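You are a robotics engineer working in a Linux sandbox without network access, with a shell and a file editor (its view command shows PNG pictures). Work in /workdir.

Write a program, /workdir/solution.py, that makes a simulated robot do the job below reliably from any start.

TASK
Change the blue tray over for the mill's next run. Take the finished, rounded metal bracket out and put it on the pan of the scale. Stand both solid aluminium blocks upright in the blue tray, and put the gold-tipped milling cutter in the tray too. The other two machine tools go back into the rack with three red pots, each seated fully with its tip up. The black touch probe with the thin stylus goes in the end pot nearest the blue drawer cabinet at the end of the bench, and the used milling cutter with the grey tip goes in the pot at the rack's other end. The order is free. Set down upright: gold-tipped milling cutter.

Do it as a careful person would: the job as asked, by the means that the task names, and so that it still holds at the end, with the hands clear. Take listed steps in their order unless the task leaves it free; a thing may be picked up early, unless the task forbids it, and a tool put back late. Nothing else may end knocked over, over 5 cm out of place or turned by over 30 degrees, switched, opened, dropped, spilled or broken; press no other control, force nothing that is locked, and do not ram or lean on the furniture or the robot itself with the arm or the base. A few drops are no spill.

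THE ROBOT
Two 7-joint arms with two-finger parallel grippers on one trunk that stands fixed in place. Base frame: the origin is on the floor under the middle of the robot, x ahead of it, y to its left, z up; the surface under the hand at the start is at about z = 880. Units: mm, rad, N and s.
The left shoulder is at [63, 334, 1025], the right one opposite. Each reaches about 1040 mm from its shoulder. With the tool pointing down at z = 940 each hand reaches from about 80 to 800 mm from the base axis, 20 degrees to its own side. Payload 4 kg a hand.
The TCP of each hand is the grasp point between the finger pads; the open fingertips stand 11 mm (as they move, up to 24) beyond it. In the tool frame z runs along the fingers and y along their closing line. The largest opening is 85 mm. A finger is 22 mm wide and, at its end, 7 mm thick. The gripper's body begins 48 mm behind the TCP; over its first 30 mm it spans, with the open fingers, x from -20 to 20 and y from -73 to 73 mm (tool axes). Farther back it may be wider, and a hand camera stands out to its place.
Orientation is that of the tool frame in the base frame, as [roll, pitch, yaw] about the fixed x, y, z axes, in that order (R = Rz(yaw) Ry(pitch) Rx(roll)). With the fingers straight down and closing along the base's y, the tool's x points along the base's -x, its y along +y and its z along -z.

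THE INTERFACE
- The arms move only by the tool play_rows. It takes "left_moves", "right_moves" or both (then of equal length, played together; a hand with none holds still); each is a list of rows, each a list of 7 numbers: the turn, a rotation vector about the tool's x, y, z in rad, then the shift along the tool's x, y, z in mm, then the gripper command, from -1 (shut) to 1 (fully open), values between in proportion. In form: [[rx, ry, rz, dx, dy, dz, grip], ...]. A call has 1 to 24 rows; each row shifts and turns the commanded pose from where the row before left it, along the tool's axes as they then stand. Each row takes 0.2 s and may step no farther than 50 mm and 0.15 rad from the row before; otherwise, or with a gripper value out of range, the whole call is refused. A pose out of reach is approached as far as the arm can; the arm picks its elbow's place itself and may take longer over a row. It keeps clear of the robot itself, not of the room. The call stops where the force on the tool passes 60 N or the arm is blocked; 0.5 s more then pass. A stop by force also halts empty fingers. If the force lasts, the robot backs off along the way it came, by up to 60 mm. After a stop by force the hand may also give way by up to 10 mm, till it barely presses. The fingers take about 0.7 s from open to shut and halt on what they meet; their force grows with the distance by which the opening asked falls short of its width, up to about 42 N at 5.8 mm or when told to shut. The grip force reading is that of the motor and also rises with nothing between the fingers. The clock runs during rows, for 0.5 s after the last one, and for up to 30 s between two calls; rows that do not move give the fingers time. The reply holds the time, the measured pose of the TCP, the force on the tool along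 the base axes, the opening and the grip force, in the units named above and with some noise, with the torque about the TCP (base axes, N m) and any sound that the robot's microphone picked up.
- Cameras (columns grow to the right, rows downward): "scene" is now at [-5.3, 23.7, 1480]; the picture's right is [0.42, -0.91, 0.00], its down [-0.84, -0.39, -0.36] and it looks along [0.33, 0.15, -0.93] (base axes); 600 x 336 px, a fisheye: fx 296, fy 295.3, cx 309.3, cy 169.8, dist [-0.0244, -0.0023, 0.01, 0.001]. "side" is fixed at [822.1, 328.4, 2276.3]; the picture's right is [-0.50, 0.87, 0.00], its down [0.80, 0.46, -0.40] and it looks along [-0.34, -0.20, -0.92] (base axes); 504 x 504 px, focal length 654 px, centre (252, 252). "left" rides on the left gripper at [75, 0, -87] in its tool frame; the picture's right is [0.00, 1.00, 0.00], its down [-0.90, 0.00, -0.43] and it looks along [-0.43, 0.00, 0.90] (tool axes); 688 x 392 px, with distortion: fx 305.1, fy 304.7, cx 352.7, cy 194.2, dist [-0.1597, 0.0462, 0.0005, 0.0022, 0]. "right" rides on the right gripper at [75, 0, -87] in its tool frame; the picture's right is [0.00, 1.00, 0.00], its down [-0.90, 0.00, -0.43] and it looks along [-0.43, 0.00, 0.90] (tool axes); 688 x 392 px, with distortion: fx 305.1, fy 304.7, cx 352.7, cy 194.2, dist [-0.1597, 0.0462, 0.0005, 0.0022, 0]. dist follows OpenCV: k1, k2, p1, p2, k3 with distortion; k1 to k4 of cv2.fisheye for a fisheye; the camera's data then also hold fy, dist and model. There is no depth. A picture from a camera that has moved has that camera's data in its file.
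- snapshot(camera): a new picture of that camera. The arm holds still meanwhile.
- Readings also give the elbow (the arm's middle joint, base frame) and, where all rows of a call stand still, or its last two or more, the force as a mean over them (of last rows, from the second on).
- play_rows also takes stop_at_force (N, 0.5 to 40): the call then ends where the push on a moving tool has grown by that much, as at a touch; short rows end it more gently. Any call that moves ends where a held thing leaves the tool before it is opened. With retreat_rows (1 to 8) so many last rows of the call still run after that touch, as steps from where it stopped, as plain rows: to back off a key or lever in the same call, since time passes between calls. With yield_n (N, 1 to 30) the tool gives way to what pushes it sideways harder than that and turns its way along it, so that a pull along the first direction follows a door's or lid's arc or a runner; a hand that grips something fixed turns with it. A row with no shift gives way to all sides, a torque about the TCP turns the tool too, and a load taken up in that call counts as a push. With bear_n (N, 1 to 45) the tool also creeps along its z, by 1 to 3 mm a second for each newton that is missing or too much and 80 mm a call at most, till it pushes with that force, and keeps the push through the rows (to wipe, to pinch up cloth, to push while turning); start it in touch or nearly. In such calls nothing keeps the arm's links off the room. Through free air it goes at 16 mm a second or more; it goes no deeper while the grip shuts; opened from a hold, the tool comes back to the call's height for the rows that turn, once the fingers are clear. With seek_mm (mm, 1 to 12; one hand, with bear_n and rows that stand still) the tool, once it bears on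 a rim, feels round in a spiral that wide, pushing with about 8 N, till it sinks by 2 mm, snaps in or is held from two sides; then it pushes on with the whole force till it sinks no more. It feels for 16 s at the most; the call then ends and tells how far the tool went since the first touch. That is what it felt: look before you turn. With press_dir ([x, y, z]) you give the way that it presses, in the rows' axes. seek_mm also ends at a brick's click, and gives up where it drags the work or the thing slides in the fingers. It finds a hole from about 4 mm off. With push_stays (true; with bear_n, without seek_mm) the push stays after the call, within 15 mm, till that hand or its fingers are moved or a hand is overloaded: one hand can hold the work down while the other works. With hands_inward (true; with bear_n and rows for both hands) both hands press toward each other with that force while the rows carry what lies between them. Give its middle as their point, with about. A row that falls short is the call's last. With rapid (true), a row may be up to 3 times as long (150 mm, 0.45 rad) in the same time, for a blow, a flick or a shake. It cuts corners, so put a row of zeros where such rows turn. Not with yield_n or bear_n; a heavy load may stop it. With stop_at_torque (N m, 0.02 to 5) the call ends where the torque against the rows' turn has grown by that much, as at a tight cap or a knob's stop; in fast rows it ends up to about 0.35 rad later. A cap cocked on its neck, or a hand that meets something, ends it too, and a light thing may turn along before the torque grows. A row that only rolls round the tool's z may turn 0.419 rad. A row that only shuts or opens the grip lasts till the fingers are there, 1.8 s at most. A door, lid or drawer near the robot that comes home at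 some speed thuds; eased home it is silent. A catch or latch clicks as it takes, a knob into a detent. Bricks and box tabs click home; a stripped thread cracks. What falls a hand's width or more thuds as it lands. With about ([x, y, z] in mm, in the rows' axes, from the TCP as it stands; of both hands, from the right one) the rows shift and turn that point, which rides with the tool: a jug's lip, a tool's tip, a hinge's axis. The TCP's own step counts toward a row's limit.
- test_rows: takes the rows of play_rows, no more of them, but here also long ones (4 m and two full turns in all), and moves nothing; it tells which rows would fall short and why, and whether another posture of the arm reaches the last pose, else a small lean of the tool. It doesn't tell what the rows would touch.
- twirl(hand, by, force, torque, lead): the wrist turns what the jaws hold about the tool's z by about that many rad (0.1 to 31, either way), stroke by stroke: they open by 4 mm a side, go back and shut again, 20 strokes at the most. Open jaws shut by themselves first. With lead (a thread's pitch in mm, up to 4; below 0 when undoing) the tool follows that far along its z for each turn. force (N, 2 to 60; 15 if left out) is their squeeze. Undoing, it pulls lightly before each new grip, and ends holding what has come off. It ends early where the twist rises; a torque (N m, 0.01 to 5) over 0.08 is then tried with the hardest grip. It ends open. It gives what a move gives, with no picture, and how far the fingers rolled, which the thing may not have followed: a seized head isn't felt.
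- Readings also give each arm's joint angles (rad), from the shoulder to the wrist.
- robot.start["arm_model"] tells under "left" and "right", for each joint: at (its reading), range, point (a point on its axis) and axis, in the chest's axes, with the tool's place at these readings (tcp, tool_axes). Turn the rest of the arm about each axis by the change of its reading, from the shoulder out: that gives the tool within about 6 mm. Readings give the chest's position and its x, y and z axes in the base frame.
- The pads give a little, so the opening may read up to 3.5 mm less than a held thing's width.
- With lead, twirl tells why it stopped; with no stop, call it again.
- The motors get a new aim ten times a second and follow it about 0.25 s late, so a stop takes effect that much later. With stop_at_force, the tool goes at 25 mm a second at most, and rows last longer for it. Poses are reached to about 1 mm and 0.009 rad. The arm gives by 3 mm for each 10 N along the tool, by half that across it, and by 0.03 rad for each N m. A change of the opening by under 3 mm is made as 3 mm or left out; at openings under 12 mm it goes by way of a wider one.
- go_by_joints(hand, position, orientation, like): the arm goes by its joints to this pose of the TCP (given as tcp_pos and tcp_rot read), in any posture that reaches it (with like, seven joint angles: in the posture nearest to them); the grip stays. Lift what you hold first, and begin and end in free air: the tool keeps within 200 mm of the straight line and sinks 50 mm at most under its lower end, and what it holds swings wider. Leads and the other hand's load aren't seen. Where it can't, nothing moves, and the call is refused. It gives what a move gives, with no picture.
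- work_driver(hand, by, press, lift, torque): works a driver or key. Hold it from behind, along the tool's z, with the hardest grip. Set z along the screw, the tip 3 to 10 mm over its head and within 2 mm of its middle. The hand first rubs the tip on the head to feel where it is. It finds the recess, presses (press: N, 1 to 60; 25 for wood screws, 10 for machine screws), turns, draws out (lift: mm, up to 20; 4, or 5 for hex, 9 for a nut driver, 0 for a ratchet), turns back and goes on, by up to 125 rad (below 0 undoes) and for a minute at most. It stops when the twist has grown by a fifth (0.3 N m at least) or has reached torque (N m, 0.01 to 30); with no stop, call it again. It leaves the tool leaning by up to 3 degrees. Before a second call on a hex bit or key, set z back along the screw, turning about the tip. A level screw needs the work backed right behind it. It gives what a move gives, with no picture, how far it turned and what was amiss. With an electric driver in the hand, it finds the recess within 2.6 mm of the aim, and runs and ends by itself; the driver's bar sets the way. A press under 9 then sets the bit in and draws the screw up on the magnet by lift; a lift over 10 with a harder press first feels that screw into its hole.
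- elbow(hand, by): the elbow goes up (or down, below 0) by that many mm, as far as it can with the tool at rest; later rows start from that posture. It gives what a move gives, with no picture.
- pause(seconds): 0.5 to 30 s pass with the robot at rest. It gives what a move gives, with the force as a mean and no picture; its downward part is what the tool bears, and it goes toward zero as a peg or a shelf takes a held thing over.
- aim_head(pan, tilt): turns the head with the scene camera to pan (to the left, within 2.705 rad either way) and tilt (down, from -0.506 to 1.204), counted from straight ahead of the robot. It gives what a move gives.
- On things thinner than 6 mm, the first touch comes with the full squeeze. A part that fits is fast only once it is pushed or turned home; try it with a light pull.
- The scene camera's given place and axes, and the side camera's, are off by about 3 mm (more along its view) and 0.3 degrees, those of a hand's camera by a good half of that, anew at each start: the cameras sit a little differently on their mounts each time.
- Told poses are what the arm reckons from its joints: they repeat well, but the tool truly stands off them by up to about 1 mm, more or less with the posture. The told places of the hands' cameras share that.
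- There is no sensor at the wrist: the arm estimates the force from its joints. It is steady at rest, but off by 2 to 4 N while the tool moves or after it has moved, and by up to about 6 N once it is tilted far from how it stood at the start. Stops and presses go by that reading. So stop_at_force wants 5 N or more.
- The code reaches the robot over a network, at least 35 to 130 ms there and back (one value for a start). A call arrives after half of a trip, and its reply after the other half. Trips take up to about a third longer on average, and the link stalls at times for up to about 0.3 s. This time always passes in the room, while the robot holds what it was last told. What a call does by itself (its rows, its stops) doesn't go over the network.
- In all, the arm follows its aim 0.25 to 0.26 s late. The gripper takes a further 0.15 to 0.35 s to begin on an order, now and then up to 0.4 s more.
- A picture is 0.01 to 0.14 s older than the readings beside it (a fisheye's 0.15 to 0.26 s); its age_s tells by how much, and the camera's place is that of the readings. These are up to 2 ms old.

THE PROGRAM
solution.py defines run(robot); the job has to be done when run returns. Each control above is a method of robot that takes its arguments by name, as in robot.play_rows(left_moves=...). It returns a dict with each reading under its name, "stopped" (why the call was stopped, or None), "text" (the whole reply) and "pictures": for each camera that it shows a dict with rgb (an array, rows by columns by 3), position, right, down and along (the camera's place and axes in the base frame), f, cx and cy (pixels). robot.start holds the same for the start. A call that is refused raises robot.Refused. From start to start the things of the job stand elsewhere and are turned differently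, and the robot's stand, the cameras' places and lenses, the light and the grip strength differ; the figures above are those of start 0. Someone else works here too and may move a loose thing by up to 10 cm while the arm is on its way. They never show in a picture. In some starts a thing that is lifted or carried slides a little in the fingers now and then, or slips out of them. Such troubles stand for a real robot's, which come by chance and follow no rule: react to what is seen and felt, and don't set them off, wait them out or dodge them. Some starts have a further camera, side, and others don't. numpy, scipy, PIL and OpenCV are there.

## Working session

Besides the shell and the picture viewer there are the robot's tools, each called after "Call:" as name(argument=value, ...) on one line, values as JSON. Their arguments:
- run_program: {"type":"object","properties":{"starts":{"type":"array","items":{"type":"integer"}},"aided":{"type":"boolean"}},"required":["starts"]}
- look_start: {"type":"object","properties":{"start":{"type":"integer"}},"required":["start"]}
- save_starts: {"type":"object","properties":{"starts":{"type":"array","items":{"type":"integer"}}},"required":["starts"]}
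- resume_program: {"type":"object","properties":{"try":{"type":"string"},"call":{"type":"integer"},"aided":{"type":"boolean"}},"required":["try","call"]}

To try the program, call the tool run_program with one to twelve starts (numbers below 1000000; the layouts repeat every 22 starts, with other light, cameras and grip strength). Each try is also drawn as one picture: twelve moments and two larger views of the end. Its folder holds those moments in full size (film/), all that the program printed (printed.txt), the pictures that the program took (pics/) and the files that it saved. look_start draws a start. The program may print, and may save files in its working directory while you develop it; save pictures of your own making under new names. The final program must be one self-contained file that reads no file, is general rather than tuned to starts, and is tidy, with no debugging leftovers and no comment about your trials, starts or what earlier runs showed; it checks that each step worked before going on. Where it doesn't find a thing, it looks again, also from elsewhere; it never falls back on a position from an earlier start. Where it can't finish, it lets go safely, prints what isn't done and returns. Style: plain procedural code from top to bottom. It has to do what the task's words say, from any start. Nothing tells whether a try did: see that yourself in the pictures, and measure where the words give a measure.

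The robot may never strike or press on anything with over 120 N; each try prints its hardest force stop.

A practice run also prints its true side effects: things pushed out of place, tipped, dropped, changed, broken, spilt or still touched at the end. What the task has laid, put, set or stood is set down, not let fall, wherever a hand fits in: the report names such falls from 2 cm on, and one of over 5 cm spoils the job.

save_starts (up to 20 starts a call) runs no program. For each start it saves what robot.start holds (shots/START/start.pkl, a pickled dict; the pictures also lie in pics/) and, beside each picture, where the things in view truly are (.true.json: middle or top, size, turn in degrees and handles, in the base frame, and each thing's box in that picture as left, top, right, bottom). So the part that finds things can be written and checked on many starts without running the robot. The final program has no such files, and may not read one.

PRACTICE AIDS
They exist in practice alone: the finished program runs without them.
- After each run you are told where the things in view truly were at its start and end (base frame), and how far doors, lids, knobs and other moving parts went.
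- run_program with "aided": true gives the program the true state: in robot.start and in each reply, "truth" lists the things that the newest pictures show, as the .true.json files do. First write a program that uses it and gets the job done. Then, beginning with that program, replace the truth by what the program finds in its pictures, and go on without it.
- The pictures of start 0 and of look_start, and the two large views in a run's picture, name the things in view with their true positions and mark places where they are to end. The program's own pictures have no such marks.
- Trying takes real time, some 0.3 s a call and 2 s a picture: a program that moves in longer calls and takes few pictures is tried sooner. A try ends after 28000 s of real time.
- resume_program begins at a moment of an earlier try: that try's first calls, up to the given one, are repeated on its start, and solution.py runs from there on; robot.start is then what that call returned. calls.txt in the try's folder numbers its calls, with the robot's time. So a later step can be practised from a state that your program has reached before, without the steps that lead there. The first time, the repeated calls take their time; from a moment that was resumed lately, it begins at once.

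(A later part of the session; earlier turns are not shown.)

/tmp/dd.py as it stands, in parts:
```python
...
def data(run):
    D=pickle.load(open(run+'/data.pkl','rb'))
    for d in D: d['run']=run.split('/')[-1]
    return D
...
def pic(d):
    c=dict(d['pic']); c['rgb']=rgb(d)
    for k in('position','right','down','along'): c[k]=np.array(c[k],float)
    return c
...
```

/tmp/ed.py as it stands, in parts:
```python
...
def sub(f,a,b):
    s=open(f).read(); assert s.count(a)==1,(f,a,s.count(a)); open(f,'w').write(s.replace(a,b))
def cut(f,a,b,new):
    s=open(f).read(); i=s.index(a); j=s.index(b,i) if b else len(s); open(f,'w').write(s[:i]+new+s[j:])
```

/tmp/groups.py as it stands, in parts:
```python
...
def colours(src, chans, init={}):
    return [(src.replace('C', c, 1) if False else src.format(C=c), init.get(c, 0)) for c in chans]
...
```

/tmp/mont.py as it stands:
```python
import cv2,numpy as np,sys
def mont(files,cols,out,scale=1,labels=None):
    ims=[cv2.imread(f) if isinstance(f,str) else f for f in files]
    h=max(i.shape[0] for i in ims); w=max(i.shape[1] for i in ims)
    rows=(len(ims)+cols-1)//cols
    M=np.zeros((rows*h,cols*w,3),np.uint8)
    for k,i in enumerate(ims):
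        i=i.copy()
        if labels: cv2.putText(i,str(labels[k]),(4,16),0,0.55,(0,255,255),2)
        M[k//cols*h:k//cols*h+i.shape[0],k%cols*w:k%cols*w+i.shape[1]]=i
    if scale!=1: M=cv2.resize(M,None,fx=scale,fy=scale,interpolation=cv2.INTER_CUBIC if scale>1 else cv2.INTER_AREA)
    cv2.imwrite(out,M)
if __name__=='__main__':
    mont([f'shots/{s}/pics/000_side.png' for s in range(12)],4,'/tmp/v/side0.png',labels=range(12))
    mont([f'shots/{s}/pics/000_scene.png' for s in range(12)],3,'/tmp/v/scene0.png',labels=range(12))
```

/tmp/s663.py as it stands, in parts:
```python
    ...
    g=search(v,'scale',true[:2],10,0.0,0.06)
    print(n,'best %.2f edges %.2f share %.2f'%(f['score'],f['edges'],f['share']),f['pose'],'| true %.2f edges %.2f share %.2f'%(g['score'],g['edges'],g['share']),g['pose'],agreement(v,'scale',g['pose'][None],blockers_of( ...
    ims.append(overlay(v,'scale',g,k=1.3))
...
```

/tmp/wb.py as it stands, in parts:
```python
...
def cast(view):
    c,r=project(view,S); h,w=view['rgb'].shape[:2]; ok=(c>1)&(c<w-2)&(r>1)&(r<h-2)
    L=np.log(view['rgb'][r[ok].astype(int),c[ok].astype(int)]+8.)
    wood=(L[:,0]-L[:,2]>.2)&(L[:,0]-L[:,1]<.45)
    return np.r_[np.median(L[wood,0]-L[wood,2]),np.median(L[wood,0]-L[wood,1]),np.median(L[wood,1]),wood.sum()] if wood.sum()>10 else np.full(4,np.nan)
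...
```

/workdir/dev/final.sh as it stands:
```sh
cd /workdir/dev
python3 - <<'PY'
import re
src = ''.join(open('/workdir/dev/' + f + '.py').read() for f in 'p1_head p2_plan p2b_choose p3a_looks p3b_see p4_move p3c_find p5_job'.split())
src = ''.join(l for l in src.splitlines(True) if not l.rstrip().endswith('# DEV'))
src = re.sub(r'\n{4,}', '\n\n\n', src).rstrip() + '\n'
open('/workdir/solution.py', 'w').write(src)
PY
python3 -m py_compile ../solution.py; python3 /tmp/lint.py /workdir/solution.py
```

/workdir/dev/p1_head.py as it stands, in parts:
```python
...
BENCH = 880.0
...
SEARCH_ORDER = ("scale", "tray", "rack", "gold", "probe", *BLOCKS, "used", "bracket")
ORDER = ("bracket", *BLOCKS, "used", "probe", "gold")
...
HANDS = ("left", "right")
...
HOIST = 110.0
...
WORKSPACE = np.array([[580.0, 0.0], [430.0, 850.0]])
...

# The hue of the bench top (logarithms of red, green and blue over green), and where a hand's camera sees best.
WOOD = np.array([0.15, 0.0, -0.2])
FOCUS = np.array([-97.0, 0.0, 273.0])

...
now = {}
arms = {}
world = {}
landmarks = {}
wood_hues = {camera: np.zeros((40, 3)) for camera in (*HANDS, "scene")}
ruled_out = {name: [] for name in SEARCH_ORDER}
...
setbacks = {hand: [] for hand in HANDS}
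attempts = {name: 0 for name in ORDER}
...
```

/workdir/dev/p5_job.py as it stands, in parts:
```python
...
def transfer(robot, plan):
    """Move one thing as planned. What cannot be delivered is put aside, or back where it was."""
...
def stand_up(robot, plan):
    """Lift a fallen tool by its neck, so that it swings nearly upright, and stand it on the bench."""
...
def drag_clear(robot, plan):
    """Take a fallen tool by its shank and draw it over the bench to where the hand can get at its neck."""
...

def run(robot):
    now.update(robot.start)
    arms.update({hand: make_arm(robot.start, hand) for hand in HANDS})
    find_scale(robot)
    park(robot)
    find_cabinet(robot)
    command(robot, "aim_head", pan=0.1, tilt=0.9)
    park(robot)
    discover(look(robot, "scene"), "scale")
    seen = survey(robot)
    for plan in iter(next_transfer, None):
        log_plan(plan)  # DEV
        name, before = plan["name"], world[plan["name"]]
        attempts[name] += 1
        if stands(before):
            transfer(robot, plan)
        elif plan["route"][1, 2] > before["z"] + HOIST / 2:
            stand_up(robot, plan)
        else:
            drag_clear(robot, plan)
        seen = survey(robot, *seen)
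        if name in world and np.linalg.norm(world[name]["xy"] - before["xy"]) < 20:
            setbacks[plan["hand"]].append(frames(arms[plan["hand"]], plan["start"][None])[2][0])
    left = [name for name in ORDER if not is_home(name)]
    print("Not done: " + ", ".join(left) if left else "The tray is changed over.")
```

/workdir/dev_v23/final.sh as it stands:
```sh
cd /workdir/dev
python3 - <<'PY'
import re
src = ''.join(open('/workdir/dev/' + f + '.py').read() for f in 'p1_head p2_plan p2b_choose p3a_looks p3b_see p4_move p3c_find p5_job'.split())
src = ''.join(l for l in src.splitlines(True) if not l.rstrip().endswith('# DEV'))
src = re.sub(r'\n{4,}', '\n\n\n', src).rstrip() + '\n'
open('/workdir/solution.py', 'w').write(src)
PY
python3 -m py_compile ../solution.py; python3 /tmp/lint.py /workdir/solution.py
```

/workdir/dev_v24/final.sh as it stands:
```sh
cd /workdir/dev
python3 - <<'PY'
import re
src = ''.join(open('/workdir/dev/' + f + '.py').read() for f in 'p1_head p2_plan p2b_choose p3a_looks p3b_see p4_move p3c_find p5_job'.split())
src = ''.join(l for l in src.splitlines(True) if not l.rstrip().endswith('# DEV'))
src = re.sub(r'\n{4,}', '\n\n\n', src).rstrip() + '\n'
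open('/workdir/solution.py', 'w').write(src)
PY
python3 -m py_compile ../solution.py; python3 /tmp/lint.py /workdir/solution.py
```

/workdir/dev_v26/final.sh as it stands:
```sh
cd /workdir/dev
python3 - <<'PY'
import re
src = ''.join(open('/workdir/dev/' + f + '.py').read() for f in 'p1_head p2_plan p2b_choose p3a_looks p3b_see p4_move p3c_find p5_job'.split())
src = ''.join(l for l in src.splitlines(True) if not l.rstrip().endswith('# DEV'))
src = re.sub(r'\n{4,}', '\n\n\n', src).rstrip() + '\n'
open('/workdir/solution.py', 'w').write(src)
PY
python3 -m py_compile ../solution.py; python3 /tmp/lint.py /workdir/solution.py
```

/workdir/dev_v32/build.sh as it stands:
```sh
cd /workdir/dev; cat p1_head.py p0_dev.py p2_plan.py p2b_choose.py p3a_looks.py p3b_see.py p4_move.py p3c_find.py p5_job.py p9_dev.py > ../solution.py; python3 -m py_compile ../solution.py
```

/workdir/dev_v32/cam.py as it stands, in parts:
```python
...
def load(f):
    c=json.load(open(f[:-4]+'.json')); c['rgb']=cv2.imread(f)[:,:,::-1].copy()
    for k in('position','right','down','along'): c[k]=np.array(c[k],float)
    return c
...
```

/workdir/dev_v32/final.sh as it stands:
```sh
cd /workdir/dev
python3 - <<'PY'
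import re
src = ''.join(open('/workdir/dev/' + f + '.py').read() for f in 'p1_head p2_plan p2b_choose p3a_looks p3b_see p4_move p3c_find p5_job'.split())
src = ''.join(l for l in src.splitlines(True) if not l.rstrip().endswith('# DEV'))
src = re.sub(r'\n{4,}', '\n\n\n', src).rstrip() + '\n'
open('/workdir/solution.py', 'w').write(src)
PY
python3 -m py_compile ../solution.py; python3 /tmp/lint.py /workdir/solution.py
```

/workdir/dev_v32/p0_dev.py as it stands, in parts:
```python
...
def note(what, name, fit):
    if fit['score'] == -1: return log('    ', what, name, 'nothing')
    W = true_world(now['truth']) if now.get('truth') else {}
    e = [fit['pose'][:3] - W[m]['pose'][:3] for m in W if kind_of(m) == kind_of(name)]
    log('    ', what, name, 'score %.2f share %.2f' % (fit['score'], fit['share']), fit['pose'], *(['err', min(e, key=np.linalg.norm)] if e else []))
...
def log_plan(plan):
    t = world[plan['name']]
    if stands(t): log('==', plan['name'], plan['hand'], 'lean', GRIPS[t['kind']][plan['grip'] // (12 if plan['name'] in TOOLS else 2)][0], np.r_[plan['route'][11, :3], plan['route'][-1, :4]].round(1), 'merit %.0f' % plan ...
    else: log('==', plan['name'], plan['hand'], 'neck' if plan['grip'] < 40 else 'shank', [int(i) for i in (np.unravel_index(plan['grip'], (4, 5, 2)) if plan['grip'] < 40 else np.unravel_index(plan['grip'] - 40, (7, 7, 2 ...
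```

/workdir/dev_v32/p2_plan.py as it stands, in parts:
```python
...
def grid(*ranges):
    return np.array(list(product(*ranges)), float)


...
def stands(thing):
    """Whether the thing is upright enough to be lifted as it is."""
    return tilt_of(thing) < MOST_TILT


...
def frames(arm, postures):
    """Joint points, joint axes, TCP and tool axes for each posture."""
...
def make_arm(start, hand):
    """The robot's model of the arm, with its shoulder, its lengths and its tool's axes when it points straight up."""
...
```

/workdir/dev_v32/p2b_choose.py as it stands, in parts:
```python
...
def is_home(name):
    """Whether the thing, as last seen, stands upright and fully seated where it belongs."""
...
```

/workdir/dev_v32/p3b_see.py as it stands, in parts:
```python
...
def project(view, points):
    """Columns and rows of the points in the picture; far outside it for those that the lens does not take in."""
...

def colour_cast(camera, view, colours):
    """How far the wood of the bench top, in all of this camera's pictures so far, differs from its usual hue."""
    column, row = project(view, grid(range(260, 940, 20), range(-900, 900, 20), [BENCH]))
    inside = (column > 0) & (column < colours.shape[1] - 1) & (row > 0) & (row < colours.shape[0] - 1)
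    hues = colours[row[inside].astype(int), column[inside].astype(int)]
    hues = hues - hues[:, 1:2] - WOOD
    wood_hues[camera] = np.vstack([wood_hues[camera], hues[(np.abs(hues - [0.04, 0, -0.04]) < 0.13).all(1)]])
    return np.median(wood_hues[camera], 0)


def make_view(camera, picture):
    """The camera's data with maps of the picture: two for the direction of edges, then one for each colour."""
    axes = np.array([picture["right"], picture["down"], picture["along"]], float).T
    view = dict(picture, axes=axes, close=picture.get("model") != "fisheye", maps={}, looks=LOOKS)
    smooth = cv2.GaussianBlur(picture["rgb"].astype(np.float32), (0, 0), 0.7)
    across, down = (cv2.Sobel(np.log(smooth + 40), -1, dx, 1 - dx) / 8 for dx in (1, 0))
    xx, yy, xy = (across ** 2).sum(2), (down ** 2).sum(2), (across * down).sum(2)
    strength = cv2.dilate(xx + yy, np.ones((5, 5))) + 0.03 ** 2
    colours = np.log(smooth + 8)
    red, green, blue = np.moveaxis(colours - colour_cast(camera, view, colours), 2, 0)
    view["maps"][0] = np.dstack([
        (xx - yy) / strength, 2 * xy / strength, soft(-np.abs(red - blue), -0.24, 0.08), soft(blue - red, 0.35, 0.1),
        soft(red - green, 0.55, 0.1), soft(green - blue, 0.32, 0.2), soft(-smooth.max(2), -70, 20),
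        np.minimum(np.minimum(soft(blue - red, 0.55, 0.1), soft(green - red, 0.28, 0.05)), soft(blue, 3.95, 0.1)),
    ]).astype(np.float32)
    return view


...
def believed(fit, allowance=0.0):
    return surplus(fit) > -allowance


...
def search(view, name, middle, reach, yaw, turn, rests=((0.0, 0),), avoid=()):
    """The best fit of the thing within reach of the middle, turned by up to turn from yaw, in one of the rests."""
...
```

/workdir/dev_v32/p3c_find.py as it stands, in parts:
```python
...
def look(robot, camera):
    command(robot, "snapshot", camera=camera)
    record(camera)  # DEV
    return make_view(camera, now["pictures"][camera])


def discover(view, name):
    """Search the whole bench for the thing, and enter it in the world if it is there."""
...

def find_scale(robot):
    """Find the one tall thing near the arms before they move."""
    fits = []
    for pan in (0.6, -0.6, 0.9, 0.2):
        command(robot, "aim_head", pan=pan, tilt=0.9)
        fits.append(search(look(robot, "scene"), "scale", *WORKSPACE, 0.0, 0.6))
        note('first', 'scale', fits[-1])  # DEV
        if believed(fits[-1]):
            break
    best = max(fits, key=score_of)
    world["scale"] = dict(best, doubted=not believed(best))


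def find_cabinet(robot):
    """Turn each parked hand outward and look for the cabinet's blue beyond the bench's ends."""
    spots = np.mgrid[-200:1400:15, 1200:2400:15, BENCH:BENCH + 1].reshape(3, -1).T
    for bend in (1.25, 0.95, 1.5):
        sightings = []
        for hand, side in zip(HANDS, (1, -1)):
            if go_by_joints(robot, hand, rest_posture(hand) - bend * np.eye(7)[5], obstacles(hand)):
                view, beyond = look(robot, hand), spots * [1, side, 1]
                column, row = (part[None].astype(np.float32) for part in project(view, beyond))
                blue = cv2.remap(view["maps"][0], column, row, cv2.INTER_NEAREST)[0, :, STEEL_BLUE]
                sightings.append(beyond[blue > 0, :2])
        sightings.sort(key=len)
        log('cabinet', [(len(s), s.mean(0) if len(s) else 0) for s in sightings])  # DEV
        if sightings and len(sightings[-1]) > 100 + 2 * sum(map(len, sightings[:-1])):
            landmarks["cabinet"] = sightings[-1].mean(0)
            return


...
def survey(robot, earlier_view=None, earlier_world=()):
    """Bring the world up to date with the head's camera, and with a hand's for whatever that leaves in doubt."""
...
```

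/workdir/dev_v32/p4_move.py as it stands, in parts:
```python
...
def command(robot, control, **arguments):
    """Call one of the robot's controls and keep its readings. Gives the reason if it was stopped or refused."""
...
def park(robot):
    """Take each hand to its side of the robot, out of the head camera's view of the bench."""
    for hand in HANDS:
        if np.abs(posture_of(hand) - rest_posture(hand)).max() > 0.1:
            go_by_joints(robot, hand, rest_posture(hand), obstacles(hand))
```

```bash
cd /workdir; export OMP_NUM_THREADS=1 OPENBLAS_NUM_THREADS=1; cat > /tmp/cast.py <<'E'
exec(open('/tmp/dd.py').read())
import json,os,re
def P(R,n):
    c=json.load(open(R+n+'.json')); c['rgb']=cv2.imread(R+n+'.png')[:,:,::-1].copy()
    for k in('position','right','down','along'): c[k]=np.array(c[k],float)
    return c
dirs={}
for r in sorted(glob.glob('/workdir/shots/*'))+sorted(glob.glob('/workdir/runs/0*_start*')):
    if os.path.exists(r+'/pics/000_scene.json') and '/030_' not in r: dirs.setdefault(int(re.findall(r'\d+$',r)[0]),r+'/pics/')
def hues_of(c):
    v=dict(c,axes=np.array([c['right'],c['down'],c['along']]).T,close=c.get('model')!='fisheye')
    col=np.log(cv2.GaussianBlur(c['rgb'].astype(np.float32),(0,0),0.7)+8)
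    column,row=project(v,grid(range(260,940,20),range(-900,900,20),[BENCH]))
    ins=(column>0)&(column<col.shape[1]-1)&(row>0)&(row<col.shape[0]-1)
    h=col[row[ins].astype(int),column[ins].astype(int)]
    return np.c_[h[:,0]-h[:,1],h[:,2]-h[:,1],h[:,1]]
if __name__=='__main__':
  out={}
  for s,R in dirs.items():
    try: out[s]={cam:hues_of(P(R,'000_'+cam)) for cam in ('scene','left','right')}
    except Exception as e: print(s,e)
  pickle.dump(out,open('/tmp/hues.pkl','wb')); print(len(out))
  im=np.zeros((500,1500,3),np.uint8)
  for k,cam in enumerate(('scene','left','right')):
    M=[]
    for s,o in out.items():
        h=o[cam][:,:2]; d=(np.linalg.norm(h[:,None]-h[::5],axis=2)<0.04).sum(0); m=h[::5][d.argmax()]; m=np.median(h[np.linalg.norm(h-m,axis=1)<0.08],0)
        M.append((s,*m,np.median(o[cam][:,2])))
        cv2.circle(im,(int(500*k+100+m[0]*700),int(50-m[1]*700)),3,(0,0,255) if s==663 else (255,255,255),-1)
    cv2.rectangle(im,(int(500*k+100+(.19-.13)*700),int(50+(.24-.13)*700)),(int(500*k+100+(.19+.13)*700),int(50+(.24+.13)*700)),(0,255,0))
    M=np.array(M); print(cam,np.percentile(M[:,1:],[0,2,10,50,90,98,100],axis=0).T,M[M[:,0]==663]); print('  reddest',M[np.argsort(-M[:,1]+M[:,2])[:5]].tolist().__repr__()[:0],M[np.argsort(-M[:,1]+M[:,2])[:5],0],'bluest',M[np.argsort(M[:,1]-M[:,2])[:5],0])
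  cv2.imwrite('/tmp/v/a.png',im)
E
python3 /tmp/cast.py
```

```text
187
scene [[ 0.06  0.1   0.13  0.16  0.2   0.23  0.37]
 [-0.34 -0.3  -0.27 -0.21 -0.17 -0.13 -0.1 ]
 [ 4.36  4.53  4.63  4.75  4.9   4.99  5.12]] [[663.     0.37  -0.34   4.7 ]]
  reddest  [663. 410. 413. 414. 611.] bluest [500. 202. 505.  25.   3.]
left [[-0.04 -0.03 -0.01  0.13  0.19  0.24  0.27]
 [-0.3  -0.29 -0.26 -0.18  0.01  0.04  0.05]
 [ 4.29  4.41  4.5   4.63  4.78  4.86  4.97]] [[663.     0.17  -0.2    4.72]]
  reddest  [506. 624. 647. 633. 413.] bluest [ 10. 632. 227.  32. 636.]
right [[ 0.08  0.1   0.12  0.16  0.2   0.23  0.25]
 [-0.3  -0.29 -0.26 -0.22 -0.17 -0.14 -0.12]
 [ 4.3   4.41  4.57  4.69  4.87  4.94  5.  ]] [[663.     0.15  -0.21   4.78]]
  reddest  [ 28. 206. 504. 220. 502.] bluest [510. 612. 500. 226. 234.]
```

View /tmp/v/a.png

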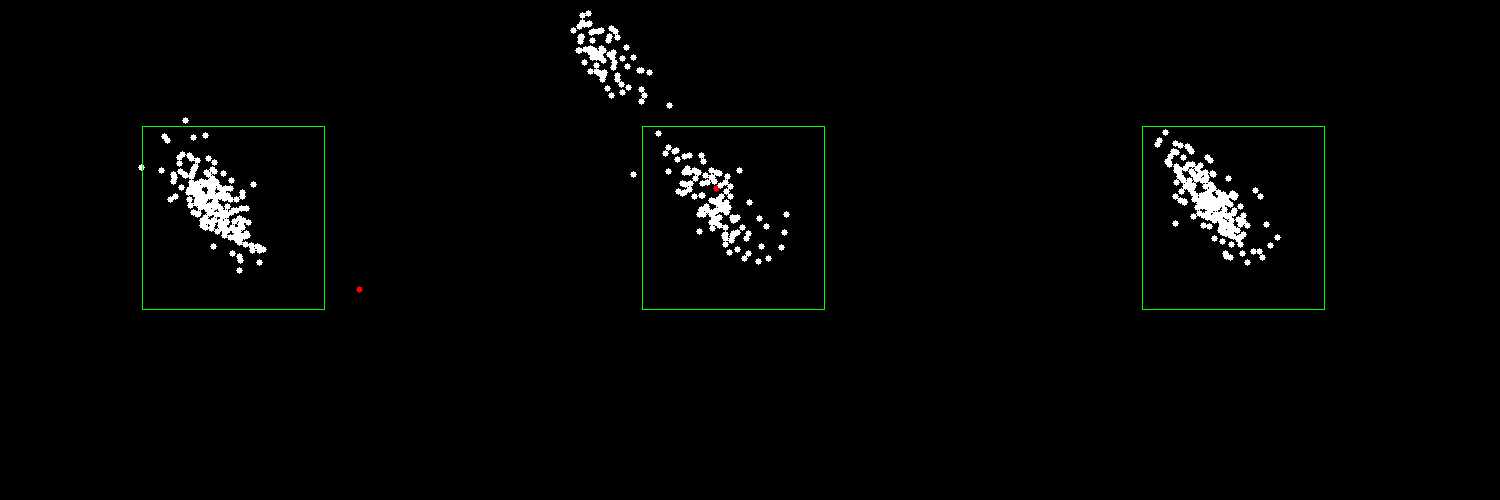

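```bash
cd /workdir; export OMP_NUM_THREADS=1 OPENBLAS_NUM_THREADS=1; python3 - <<'E'
exec(open('/tmp/ed.py').read())
cut('p3b_see.py','def colour_cast','def make_view','''def colour_cast(camera, view, colours):
    """The shift of hue that best explains this camera's pictures of the bench so far as wood and grey metal."""
    column, row = project(view, grid(range(260, 940, 20), range(-900, 900, 20), [BENCH]))
    inside = (column > 0) & (column < colours.shape[1] - 1) & (row > 0) & (row < colours.shape[0] - 1)
    samples = colours[row[inside].astype(int), column[inside].astype(int)]
    hues = bench_hues[camera] = np.vstack([bench_hues[camera], samples - samples[:, 1:2]])
    wood, grey = (cv2.GaussianBlur(np.histogram2d(*(hues - hue)[:, ::2].T, CAST_BINS)[0], (0, 0), 1.5)
                  for hue in (WOOD, 0))
    rough = grid(CAST_BINS[:-1] + 0.01, [0], CAST_BINS[:-1] + 0.01)[np.argmax(wood * (grey + 0.1 * wood))]
    return np.median(hues[(np.abs(hues - WOOD - rough) < 0.1).all(1)], 0) - WOOD


''')
sub('p1_head.py','''wood_hues = {camera: np.zeros((40, 3)) for camera in (*HANDS, "scene")}''','''bench_hues = {camera: np.tile(WOOD, (10, 1)) for camera in (*HANDS, "scene")}''')
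sub('p1_head.py','''# The hue of the bench top (logarithms of red, green and blue over green), and where a hand's camera sees best.
WOOD = np.array([0.15, 0.0, -0.2])
''','''# The hue of the bench top (logarithms of red, green and blue over green), and the shifts of hue that a camera may add.
WOOD = np.array([0.15, 0.0, -0.2])
CAST_BINS = np.arange(-0.45, 0.46, 0.02)

# Where a hand's camera sees best, in tool axes.
''')
E
sed -i 's/wood_hues/bench_hues/g; s/np.zeros((40,3))/np.tile(WOOD,(10,1))/' /tmp/dd.py /tmp/s663.py
cat > /tmp/cast2.py <<'E'
exec(open('/tmp/cast.py').read().split("if __name__")[0])
def new(c,gain=0):
    v=dict(c,axes=np.array([c['right'],c['down'],c['along']]).T,close=c.get('model')!='fisheye')
    bench_hues['left']=np.tile(WOOD,(10,1))
    rgb=np.clip(c['rgb']*np.exp(gain),0,255).astype(np.float32)
    return colour_cast('left',v,np.log(cv2.GaussianBlur(rgb,(0,0),0.7)+8))[::2]
def old(c):
    h=hues_of(c)[:,:2]-WOOD[::2]; return np.median(np.vstack([np.zeros((40,2)),h[(np.abs(h-[.04,-.04])<.13).all(1)]]),0)
rng=np.random.default_rng(0)
for cam in ('scene','left','right'):
    D=[];S=[]
    for s,R in dirs.items():
        c=P(R,'000_'+cam); n,o=new(c),old(c); D.append((s,*(n-o),*n))
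        g=rng.uniform(-.25,.25,3)*[1,0,1]; S.append((s,*(new(c,g)-n-g[::2]*.92),*g[::2]))
    D,S=np.array(D),np.array(S)
    print(cam,'new-old',np.percentile(D[:,1:3],[0,2,50,98,100],axis=0).T.round(3).tolist()); print(D[np.abs(D[:,1:3]).max(1)>.035])
    print('  synthetic err',np.percentile(np.abs(S[:,1:3]).max(1),[50,90,98,100])); print(S[np.abs(S[:,1:3]).max(1)>.07])
E
python3 /tmp/cast2.py
```

```text
scene new-old [[-0.009, -0.005, 0.0, 0.003, 0.143], [-0.202, -0.007, -0.0, 0.011, 0.021]]
[[663.     0.14  -0.2    0.22  -0.14]]
  synthetic err [0.   0.01 0.01 0.01]
[]
left new-old [[-0.019, -0.004, 0.0, 0.004, 0.009], [-0.022, -0.011, -0.002, 0.01, 0.024]]
[]
  synthetic err [0.   0.01 0.01 0.01]
[]
right new-old [[-0.006, -0.004, 0.0, 0.003, 0.028], [-0.054, -0.007, -0.001, 0.011, 0.012]]
[[510.     0.03  -0.05   0.09  -0.13]]
  synthetic err [0.   0.01 0.01 0.01]
[]
```

```bash
cd /workdir; export OMP_NUM_THREADS=1 OPENBLAS_NUM_THREADS=1; python3 - <<'E'
exec(open('/tmp/ed.py').read())
cut('p3c_find.py','def find_scale','def find_cabinet','''def find_scale(robot):
    """Find the one tall thing near the arms, which has to be known before they move. False if it is not seen."""
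    fits = []
    for tilt, pan in product((0.9, 0.7), (0.6, -0.6, 0.9, 0.2)):
        command(robot, "aim_head", pan=pan, tilt=tilt)
        fit = search(look(robot, "scene"), "scale", *WORKSPACE, 0.0, 0.6)
        note('first', 'scale', fit)  # DEV
        if believed(fit, 0.08) and fit["share"] > 0.5:
            fits.append(fit)
            if believed(fit):
                break
    if fits:
        world["scale"] = max(fits, key=score_of)
    return bool(fits)


''')
cut('p5_job.py','def run(robot):',None,'''def change_over(robot):
    """Survey the bench and make one transfer after another, for as long as there is one to make."""
    park(robot)
    find_cabinet(robot)
    command(robot, "aim_head", pan=0.1, tilt=0.9)
    park(robot)
    discover(look(robot, "scene"), "scale")
    seen = survey(robot)
    for plan in iter(next_transfer, None):
        log_plan(plan)  # DEV
        name, before = plan["name"], world[plan["name"]]
        attempts[name] += 1
        if stands(before):
            transfer(robot, plan)
        elif plan["route"][1, 2] > before["z"] + HOIST / 2:
            stand_up(robot, plan)
        else:
            drag_clear(robot, plan)
        seen = survey(robot, *seen)
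        if name in world and np.linalg.norm(world[name]["xy"] - before["xy"]) < 20:
            setbacks[plan["hand"]].append(frames(arms[plan["hand"]], plan["start"][None])[2][0])


def run(robot):
    now.update(robot.start)
    arms.update({hand: make_arm(robot.start, hand) for hand in HANDS})
    # A first look with each hand's camera, while it faces the bench, tells its colour cast.
    for hand in HANDS:
        look(robot, hand)
    if find_scale(robot):
        change_over(robot)
    left = [name for name in ORDER if not is_home(name)]
    print("Not done: " + ", ".join(left) if left else "The tray is changed over.")
''')
E
cat > /tmp/s663b.py <<'E'
exec(open('/tmp/s663.py').read().split("ims=[")[0])
st=pickle.load(open('/workdir/shots/663/start.pkl','rb')); now.update(st)
for h in HANDS: arms[h]=make_arm(st,h)
landmarks['cabinet']=np.array([400.,-1400])
for n in ('002_scene','008_scene'):
    v=make_view('scene',P(n)); world.clear()
    for name in SEARCH_ORDER:
        discover(v,name); print(n,LOG[-1])
E
python3 /tmp/s663b.py
cat > /tmp/cast3.py <<'E'
exec(open('/tmp/cast.py').read().split("if __name__")[0])
# pooled over a run's pictures: new against old, all along the run
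worst=[]
for r in sorted(glob.glob('/workdir/runs/029_*'))[:12:2]+sorted(glob.glob('/workdir/runs/031_*'))[:2]:
    D=data(r)[:45]; old={c:np.zeros((40,2)) for c in bench_hues}
    for c in bench_hues: bench_hues[c]=np.tile(WOOD,(10,1))
    seq=[(h,P(r+'/pics/','000_'+h)) for h in HANDS]+[(d['cam'],pic(d)) for d in D]; E=[]
    for cam,c in seq:
        h=hues_of(c)[:,:2]-WOOD[::2]; old[cam]=np.vstack([old[cam],h[(np.abs(h-[.04,-.04])<.13).all(1)]])
        v=dict(c,axes=np.array([c['right'],c['down'],c['along']]).T,close=c.get('model')!='fisheye')
        E.append(colour_cast(cam,v,np.log(cv2.GaussianBlur(c['rgb'].astype(np.float32),(0,0),0.7)+8))[::2]-np.median(old[cam],0))
    print(r[-12:],np.abs(E).max(0).round(3))
E
python3 /tmp/cast3.py
```

```text
002_scene 0      discover scale score 0.52 share 1.00 [474.88 527.52 880.    -0.     0.     0.  ]
002_scene 0      discover tray score 0.66 share 1.00 [457.92   2.72 880.     1.6    0.     0.  ]
002_scene 0      discover rack score 0.54 share 0.84 [236.   -99.36 880.     1.57   0.     0.  ]
002_scene 0      discover gold score 0.59 share 1.00 [236.4  -99.36 893.     0.     0.     0.  ]
002_scene 0      discover probe score 0.51 share 1.00 [545.34 253.62 880.     0.     0.     0.  ]
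002_scene 0      discover first block score 0.71 share 1.00 [285.14 266.38 880.    -0.57   0.     0.  ]
002_scene 0      discover second block score 0.65 share 0.99 [440.84 234.98 880.     1.62   0.     0.  ]
002_scene 0      discover used score 0.59 share 1.00 [687.42  56.22 880.     0.     0.     0.  ]
002_scene 0      discover bracket score 0.54 share 1.00 [463.76   3.44 884.    -1.57   0.     0.  ]
008_scene 0      discover scale score 0.46 share 0.90 [476.32 525.76 880.    -0.01   0.     0.  ]
008_scene 0      discover tray score 0.67 share 1.00 [464.96   1.76 880.     1.6    0.     0.  ]
008_scene 0      discover rack score 0.58 share 1.00 [236.96 -99.84 880.     1.57   0.     0.  ]
008_scene 0      discover gold score 0.58 share 1.00 [ 236.64 -100.    893.      0.      0.      0.  ]
008_scene 0      discover probe score 0.49 share 1.00 [546.6 252.8 880.    0.    0.    0. ]
008_scene 0      discover first block score 0.70 share 1.00 [286.34 265.56 880.    -0.57   0.     0.  ]
008_scene 0      discover second block score 0.66 share 0.99 [442.44 234.36 880.    -1.51   0.     0.  ]
008_scene 0      discover used score 0.60 share 1.00 [689.58  54.5  880.     0.     0.     0.  ]
008_scene 0      discover bracket score 0.54 share 1.00 [465.2    2.88 884.    -1.57   0.     0.  ]
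029_start624 [0.01 0.01]
029_start636 [0.   0.01]
029_start638 [0. 0.]
029_start640 [0.01 0.01]
029_start642 [0.   0.01]
029_start644 [0. 0.]
031_start646 [0.   0.01]
031_start647 [0.01 0.02]
```

```bash
cd /workdir; sh dev/final.sh | tail -1; awk 'length>120' solution.py; grep -n "DEV\|note(\|st(hand\|truth\|open(\|wood_hues" solution.py; rm -rf dev_v33; cp -r dev dev_v33; cp solution.py dev_v33/solution_final.py; tail -42 solution.py
```

```text
1654 lines
    """
    left = [name for name in ORDER if name in world and attempts[name] < MOST_ATTEMPTS
            and (fell[name] or not is_home(name))]
    ranks = {name: attempts[name] // 5 - (not stands(world[name])) for name in left}
    if "gold" in left and stands(world["gold"]) and {"bracket", *BLOCKS} & set(left):
        ranks["gold"] += 1
    plans = (choose_transfer([name for name in left if ranks[name] == rank]) for rank in sorted(set(ranks.values())))
    return next(filter(None, plans), None)


def change_over(robot):
    """Survey the bench and make one transfer after another, for as long as there is one to make."""
    park(robot)
    find_cabinet(robot)
    command(robot, "aim_head", pan=0.1, tilt=0.9)
    park(robot)
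    discover(look(robot, "scene"), "scale")
    seen = survey(robot)
    for plan in iter(next_transfer, None):
        name, before = plan["name"], world[plan["name"]]
        attempts[name] += 1
        if stands(before):
            transfer(robot, plan)
        elif plan["route"][1, 2] > before["z"] + HOIST / 2:
            stand_up(robot, plan)
        else:
            drag_clear(robot, plan)
        seen = survey(robot, *seen)
        if name in world and np.linalg.norm(world[name]["xy"] - before["xy"]) < 20:
            setbacks[plan["hand"]].append(frames(arms[plan["hand"]], plan["start"][None])[2][0])


def run(robot):
    now.update(robot.start)
    arms.update({hand: make_arm(robot.start, hand) for hand in HANDS})
    # A first look with each hand's camera, while it faces the bench, tells its colour cast.
    for hand in HANDS:
        look(robot, hand)
    if find_scale(robot):
        change_over(robot)
    left = [name for name in ORDER if not is_home(name)]
    print("Not done: " + ", ".join(left) if left else "The tray is changed over.")
```

Call:
run_program(starts=[663,664,665,666,667,668])

```text
start 663: the program ran to its end; ended at 513 s after 217 calls; force stops 0; side effects: none; picture: runs/034_start663/film.png
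truly, at the start (base frame, mm): milled bracket middle [470.0, 2.0, 932.0], turned 90.0 degrees; parts scale pan top [480.0, 532.0, 985.0], turned 90.0 degrees; aluminium block middle [289.0, 268.0, 930.0], turned -32.0 degrees; parts tray top [470.0, 2.0, 884.0], turned 92.0 degrees; aluminium block middle [446.0, 236.0, 930.0], turned 94.0 degrees; used milling cutter middle [694.0, 55.0, 951.0], turned -5.0 degrees; right tool rack pot top [240.0, 20.0, 892.0], turned 90.0 degrees; touch probe middle [550.0, 254.0, 958.0], turned -143.0 degrees; left tool rack pot top [240.0, -220.0, 892.0], turned 90.0 degrees; gold-tipped milling cutter middle [240.0, -100.0, 964.0], turned 90.0 degrees; parts tray middle [470.0, 2.0, 910.0], turned 92.0 degrees
truly, at the end (base frame, mm): milled bracket middle [477.0, 527.0, 1033.0], turned 90.0 degrees; parts scale pan top [480.0, 532.0, 985.0], turned 90.0 degrees; aluminium block middle [476.0, -92.0, 934.0], turned -178.0 degrees; parts tray top [470.0, 2.0, 884.0], turned 92.0 degrees; aluminium block middle [457.0, 101.0, 934.0], turned 1.0 degrees; used milling cutter middle [239.0, 20.0, 964.0], turned -35.0 degrees; right tool rack pot top [240.0, 20.0, 892.0], turned 90.0 degrees; touch probe middle [240.0, -222.0, 971.0], turned -79.0 degrees; left tool rack pot top [240.0, -220.0, 892.0], turned 90.0 degrees; gold-tipped milling cutter middle [508.0, 5.0, 955.0], turned 152.0 degrees; measuring jug middle [300.0, -650.0, 952.0], turned 110.0 degrees; oil brush middle [280.0, -450.0, 979.0], turned 90.0 degrees; lid middle [310.0, -860.0, 1063.0], turned 90.0 degrees; brush pot middle [280.0, -450.0, 935.0], turned 90.0 degrees; coolant concentrate bottle middle [310.0, -860.0, 974.0], turned 90.0 degrees
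truly, parts that move: height gauge slider slides from 0 (shut) to 160 (open) mm: 2.3 at the start, 2.3 to 2.3 on the way, 2.3 at the end; parts scale tare button slides from 0 (shut) to 2 (open) mm: -0 at the start, -0 to -0 on the way, -0 at the end
The tray is changed over.

start 664: the program ran to its end; ended at 773 s after 293 calls; force stops 0; side effects: none; picture: runs/034_start664/film.png
truly, at the start (base frame, mm): milled bracket middle [660.0, -150.0, 932.0], turned 90.0 degrees; parts scale pan top [670.0, 380.0, 985.0], turned 90.0 degrees; aluminium block middle [418.0, 216.0, 930.0], turned 137.0 degrees; parts tray top [660.0, -150.0, 884.0], turned 92.0 degrees; aluminium block middle [567.0, 76.0, 930.0], turned -19.0 degrees; used milling cutter middle [826.0, -80.0, 951.0], turned 43.0 degrees; right tool rack pot top [390.0, -30.0, 892.0], turned 90.0 degrees; touch probe middle [716.0, 137.0, 958.0], turned 82.0 degrees; left tool rack pot top [390.0, -270.0, 892.0], turned 90.0 degrees; gold-tipped milling cutter middle [390.0, -150.0, 964.0], turned 90.0 degrees; oil brush middle [430.0, -500.0, 979.0], turned 90.0 degrees; brush pot middle [430.0, -500.0, 935.0], turned 90.0 degrees; measuring jug middle [450.0, -700.0, 952.0], turned 110.0 degrees; lid middle [460.0, -910.0, 1063.0], turned 90.0 degrees; oil dish middle [600.0, -480.0, 898.0], turned 90.0 degrees; coolant concentrate bottle middle [460.0, -910.0, 974.0], turned 90.0 degrees
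truly, at the end (base frame, mm): milled bracket middle [691.0, 323.0, 1033.0], turned -119.0 degrees; parts scale pan top [670.0, 380.0, 985.0], turned 90.0 degrees; aluminium block middle [660.0, -49.0, 934.0], turned 3.0 degrees; parts tray top [660.0, -150.0, 884.0], turned 92.0 degrees; aluminium block middle [666.0, -244.0, 934.0], turned 3.0 degrees; used milling cutter middle [391.0, -29.0, 964.0], turned -17.0 degrees; right tool rack pot top [390.0, -30.0, 892.0], turned 90.0 degrees; touch probe middle [389.0, -269.0, 971.0], turned 81.0 degrees; left tool rack pot top [390.0, -270.0, 892.0], turned 90.0 degrees; gold-tipped milling cutter middle [623.0, -153.0, 955.0], turned 32.0 degrees; oil brush middle [430.0, -500.0, 979.0], turned 90.0 degrees
truly, parts that move: parts scale tare button slides from 0 (shut) to 2 (open) mm: -0 at the start, -0 to -0 on the way, -0 at the end; height gauge slider slides from 0 (shut) to 160 (open) mm: 2.3 at the start, 2.3 to 2.3 on the way, 2.3 at the end
The tray is changed over.

start 665: the program ran to its end; ended at 625 s after 270 calls; force stops 0; side effects: none; picture: runs/034_start665/film.png
truly, at the start (base frame, mm): milled bracket middle [572.0, -100.0, 932.0], turned 90.0 degrees; parts scale pan top [582.0, 430.0, 985.0], turned 90.0 degrees; aluminium block middle [240.0, 239.0, 930.0], turned 119.0 degrees; parts tray top [572.0, -100.0, 884.0], turned 92.0 degrees; aluminium block middle [372.0, 53.0, 930.0], turned -76.0 degrees; used milling cutter middle [737.0, 4.0, 951.0], turned -99.0 degrees; right tool rack pot top [240.0, 20.0, 892.0], turned 90.0 degrees; touch probe middle [637.0, 146.0, 958.0], turned -170.0 degrees; left tool rack pot top [240.0, -220.0,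 892.0], turned 90.0 degrees; gold-tipped milling cutter middle [240.0, -100.0, 964.0], turned 90.0 degrees; oil brush middle [280.0, -450.0, 979.0], turned 90.0 degrees; brush pot middle [280.0, -450.0, 935.0], turned 90.0 degrees; oil dish middle [450.0, -430.0, 898.0], turned 90.0 degrees; measuring jug middle [300.0, -650.0, 952.0], turned 110.0 degrees; parts tray middle [572.0, -100.0, 910.0], turned 92.0 degrees
truly, at the end (base frame, mm): milled bracket middle [579.0, 435.0, 1033.0], turned -91.0 degrees; parts scale pan top [582.0, 430.0, 985.0], turned 90.0 degrees; aluminium block middle [568.0, -3.0, 934.0], turned 2.0 degrees; parts tray top [572.0, -100.0, 884.0], turned 92.0 degrees; aluminium block middle [576.0, -197.0, 934.0], turned 2.0 degrees; used milling cutter middle [240.0, 19.0, 964.0], turned -100.0 degrees; right tool rack pot top [240.0, 20.0, 892.0], turned 90.0 degrees; touch probe middle [241.0, -220.0, 971.0], turned 69.0 degrees; left tool rack pot top [240.0, -220.0, 892.0], turned 90.0 degrees; gold-tipped milling cutter middle [574.0, -101.0, 955.0], turned 92.0 degrees; measuring jug middle [300.0, -650.0, 952.0], turned 110.0 degrees; oil brush middle [280.0, -450.0, 979.0], turned 90.0 degrees; lid middle [310.0, -860.0, 1063.0], turned 90.0 degrees; brush pot middle [280.0, -450.0, 935.0], turned 90.0 degrees; coolant concentrate bottle middle [310.0, -860.0, 974.0], turned 90.0 degrees
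truly, parts that move: parts scale tare button slides from 0 (shut) to 2 (open) mm: -0 at the start, -0 to -0 on the way, -0 at the end
The tray is changed over.

start 666: the program ran to its end; ended at 489 s after 200 calls; force stops 0; side effects: none; picture: runs/034_start666/film.png
truly, at the start (base frame, mm): milled bracket middle [470.0, -113.0, 932.0], turned 90.0 degrees; parts scale pan top [480.0, 417.0, 985.0], turned 90.0 degrees; aluminium block middle [279.0, 76.0, 930.0], turned 90.0 degrees; parts tray top [470.0, -113.0, 884.0], turned 92.0 degrees; aluminium block middle [468.0, 117.0, 930.0], turned 0.0 degrees; used milling cutter middle [642.0, -17.0, 951.0], turned -171.0 degrees; right tool rack pot top [240.0, -80.0, 892.0], turned 90.0 degrees; touch probe middle [616.0, 122.0, 958.0], turned -11.0 degrees; left tool rack pot top [240.0, -320.0, 892.0], turned 90.0 degrees; gold-tipped milling cutter middle [240.0, -200.0, 964.0], turned 90.0 degrees; parts tray middle [470.0, -113.0, 910.0], turned 92.0 degrees; parts scale middle [500.0, 417.0, 1090.0], turned 90.0 degrees; oil brush middle [280.0, -550.0, 979.0], turned 90.0 degrees; oil dish middle [450.0, -530.0, 898.0], turned 90.0 degrees; brush pot middle [280.0, -550.0, 935.0], turned 90.0 degrees
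truly, at the end (base frame, mm): milled bracket middle [479.0, 406.0, 1033.0], turned 89.0 degrees; parts scale pan top [480.0, 417.0, 985.0], turned 90.0 degrees; aluminium block middle [477.0, -215.0, 934.0], turned 2.0 degrees; parts tray top [470.0, -113.0, 884.0], turned 92.0 degrees; aluminium block middle [464.0, -19.0, 934.0], turned 2.0 degrees; used milling cutter middle [241.0, -80.0, 964.0], turned -171.0 degrees; right tool rack pot top [240.0, -80.0, 892.0], turned 90.0 degrees; touch probe middle [240.0, -319.0, 971.0], turned -131.0 degrees; left tool rack pot top [240.0, -320.0, 892.0], turned 90.0 degrees; gold-tipped milling cutter middle [429.0, -115.0, 955.0], turned -28.0 degrees; oil brush middle [280.0, -550.0, 979.0], turned 90.0 degrees; brush pot middle [280.0, -550.0, 935.0], turned 90.0 degrees; measuring jug middle [300.0, -750.0, 952.0], turned 110.0 degrees; lid middle [310.0, -960.0, 1063.0], turned 90.0 degrees
truly, parts that move: height gauge slider slides from 0 (shut) to 160 (open) mm: 2.3 at the start, 2.3 to 2.3 on the way, 2.3 at the end; parts scale tare button slides from 0 (shut) to 2 (open) mm: -0 at the start, -0 to -0 on the way, -0 at the end
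The tray is changed over.

start 667: the program ran to its end; ended at 537 s after 233 calls; force stops 0; side effects: none; picture: runs/034_start667/film.png
truly, at the start (base frame, mm): milled bracket middle [520.0, 26.0, 932.0], turned 90.0 degrees; parts scale pan top [530.0, 556.0, 985.0], turned 90.0 degrees; aluminium block middle [319.0, 251.0, 930.0], turned 136.0 degrees; parts tray top [520.0, 26.0, 884.0], turned 92.0 degrees; aluminium block middle [503.0, 271.0, 930.0], turned -97.0 degrees; used milling cutter middle [740.0, 33.0, 951.0], turned 71.0 degrees; right tool rack pot top [290.0, 70.0, 892.0], turned 90.0 degrees; touch probe middle [608.0, 324.0, 958.0], turned 89.0 degrees; left tool rack pot top [290.0, -170.0, 892.0], turned 90.0 degrees; gold-tipped milling cutter middle [290.0, -50.0, 964.0], turned 90.0 degrees; parts tray middle [520.0, 26.0, 910.0], turned 92.0 degrees; oil brush middle [330.0, -400.0, 979.0], turned 90.0 degrees; parts scale middle [550.0, 556.0, 1090.0], turned 90.0 degrees; brush pot middle [330.0, -400.0, 935.0], turned 90.0 degrees; oil dish middle [500.0, -380.0, 898.0], turned 90.0 degrees
truly, at the end (base frame, mm): milled bracket middle [531.0, 552.0, 1033.0], turned -120.0 degrees; parts scale pan top [530.0, 556.0, 985.0], turned 90.0 degrees; aluminium block middle [525.0, -72.0, 934.0], turned -178.0 degrees; parts tray top [520.0, 26.0, 884.0], turned 92.0 degrees; aluminium block middle [519.0, 123.0, 934.0], turned -178.0 degrees; used milling cutter middle [291.0, 69.0, 964.0], turned -19.0 degrees; right tool rack pot top [290.0, 70.0, 892.0], turned 90.0 degrees; touch probe middle [291.0, -171.0, 971.0], turned -32.0 degrees; left tool rack pot top [290.0, -170.0, 892.0], turned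 90.0 degrees; gold-tipped milling cutter middle [476.0, 23.0, 955.0], turned 32.0 degrees; lid middle [360.0, -810.0, 1063.0], turned 90.0 degrees; measuring jug middle [350.0, -600.0, 952.0], turned 110.0 degrees; oil brush middle [330.0, -400.0, 979.0], turned 90.0 degrees; brush pot middle [330.0, -400.0, 935.0], turned 90.0 degrees; coolant concentrate bottle middle [360.0, -810.0, 974.0], turned 90.0 degrees
truly, parts that move: spray bottle trigger turns from 0 (shut) to 20 (open) degrees: -0 at the start, -0 to -0 on the way, -0 at the end; height gauge slider slides from 0 (shut) to 160 (open) mm: 2.3 at the start, 2.3 to 2.3 on the way, 2.3 at the end; parts scale tare button slides from 0 (shut) to 2 (open) mm: -0 at the start, -0 to -0 on the way, -0 at the end
The tray is changed over.

start 668: the program ran to its end; ended at 489 s after 202 calls; force stops 0; side effects: none; picture: runs/034_start668/film.png
truly, at the start (base frame, mm): milled bracket middle [470.0, -141.0, 932.0], turned 90.0 degrees; parts scale pan top [480.0, 389.0, 985.0], turned 90.0 degrees; aluminium block middle [245.0, 97.0, 930.0], turned -131.0 degrees; parts tray top [470.0, -141.0, 884.0], turned 92.0 degrees; aluminium block middle [365.0, 145.0, 930.0], turned 90.0 degrees; used milling cutter middle [718.0, -130.0, 951.0], turned -179.0 degrees; right tool rack pot top [240.0, -80.0, 892.0], turned 90.0 degrees; touch probe middle [534.0, 86.0, 958.0], turned 178.0 degrees; left tool rack pot top [240.0, -320.0, 892.0], turned 90.0 degrees; gold-tipped milling cutter middle [240.0, -200.0, 964.0], turned 90.0 degrees; parts tray middle [470.0, -141.0, 910.0], turned 92.0 degrees; parts scale middle [500.0, 389.0, 1090.0], turned 90.0 degrees; oil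 brush middle [280.0, -550.0, 979.0], turned 90.0 degrees
truly, at the end (base frame, mm): milled bracket middle [482.0, 388.0, 1033.0], turned 90.0 degrees; parts scale pan top [480.0, 389.0, 985.0], turned 90.0 degrees; aluminium block middle [471.0, -236.0, 934.0], turned -178.0 degrees; parts tray top [470.0, -141.0, 884.0], turned 92.0 degrees; aluminium block middle [472.0, -44.0, 934.0], turned -178.0 degrees; used milling cutter middle [240.0, -79.0, 964.0], turned 150.0 degrees; right tool rack pot top [240.0, -80.0, 892.0], turned 90.0 degrees; touch probe middle [240.0, -319.0, 971.0], turned 178.0 degrees; left tool rack pot top [240.0, -320.0, 892.0], turned 90.0 degrees; gold-tipped milling cutter middle [472.0, -141.0, 955.0], turned 92.0 degrees; oil brush middle [280.0, -550.0, 979.0], turned 90.0 degrees; brush pot middle [280.0, -550.0, 935.0], turned 90.0 degrees; measuring jug middle [300.0, -750.0, 952.0], turned 110.0 degrees; lid middle [310.0, -960.0, 1063.0], turned 90.0 degrees
truly, parts that move: height gauge slider slides from 0 (shut) to 160 (open) mm: 2.3 at the start, 2.3 to 2.3 on the way, 2.3 at the end; parts scale tare button slides from 0 (shut) to 2 (open) mm: -0 at the start, -0 to -0 on the way, -0 at the end
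The tray is changed over.
```

```bash
cd /workdir; cmp solution.py dev_v33/solution_final.py && echo same; wc solution.py; ls
```

```text
same
 1654 11424 85217 solution.py
__pycache__
dev
dev_v14
dev_v19
dev_v21
dev_v23
dev_v24
dev_v26
dev_v32
dev_v33
pics
runs
shots
solution.py
start0
```

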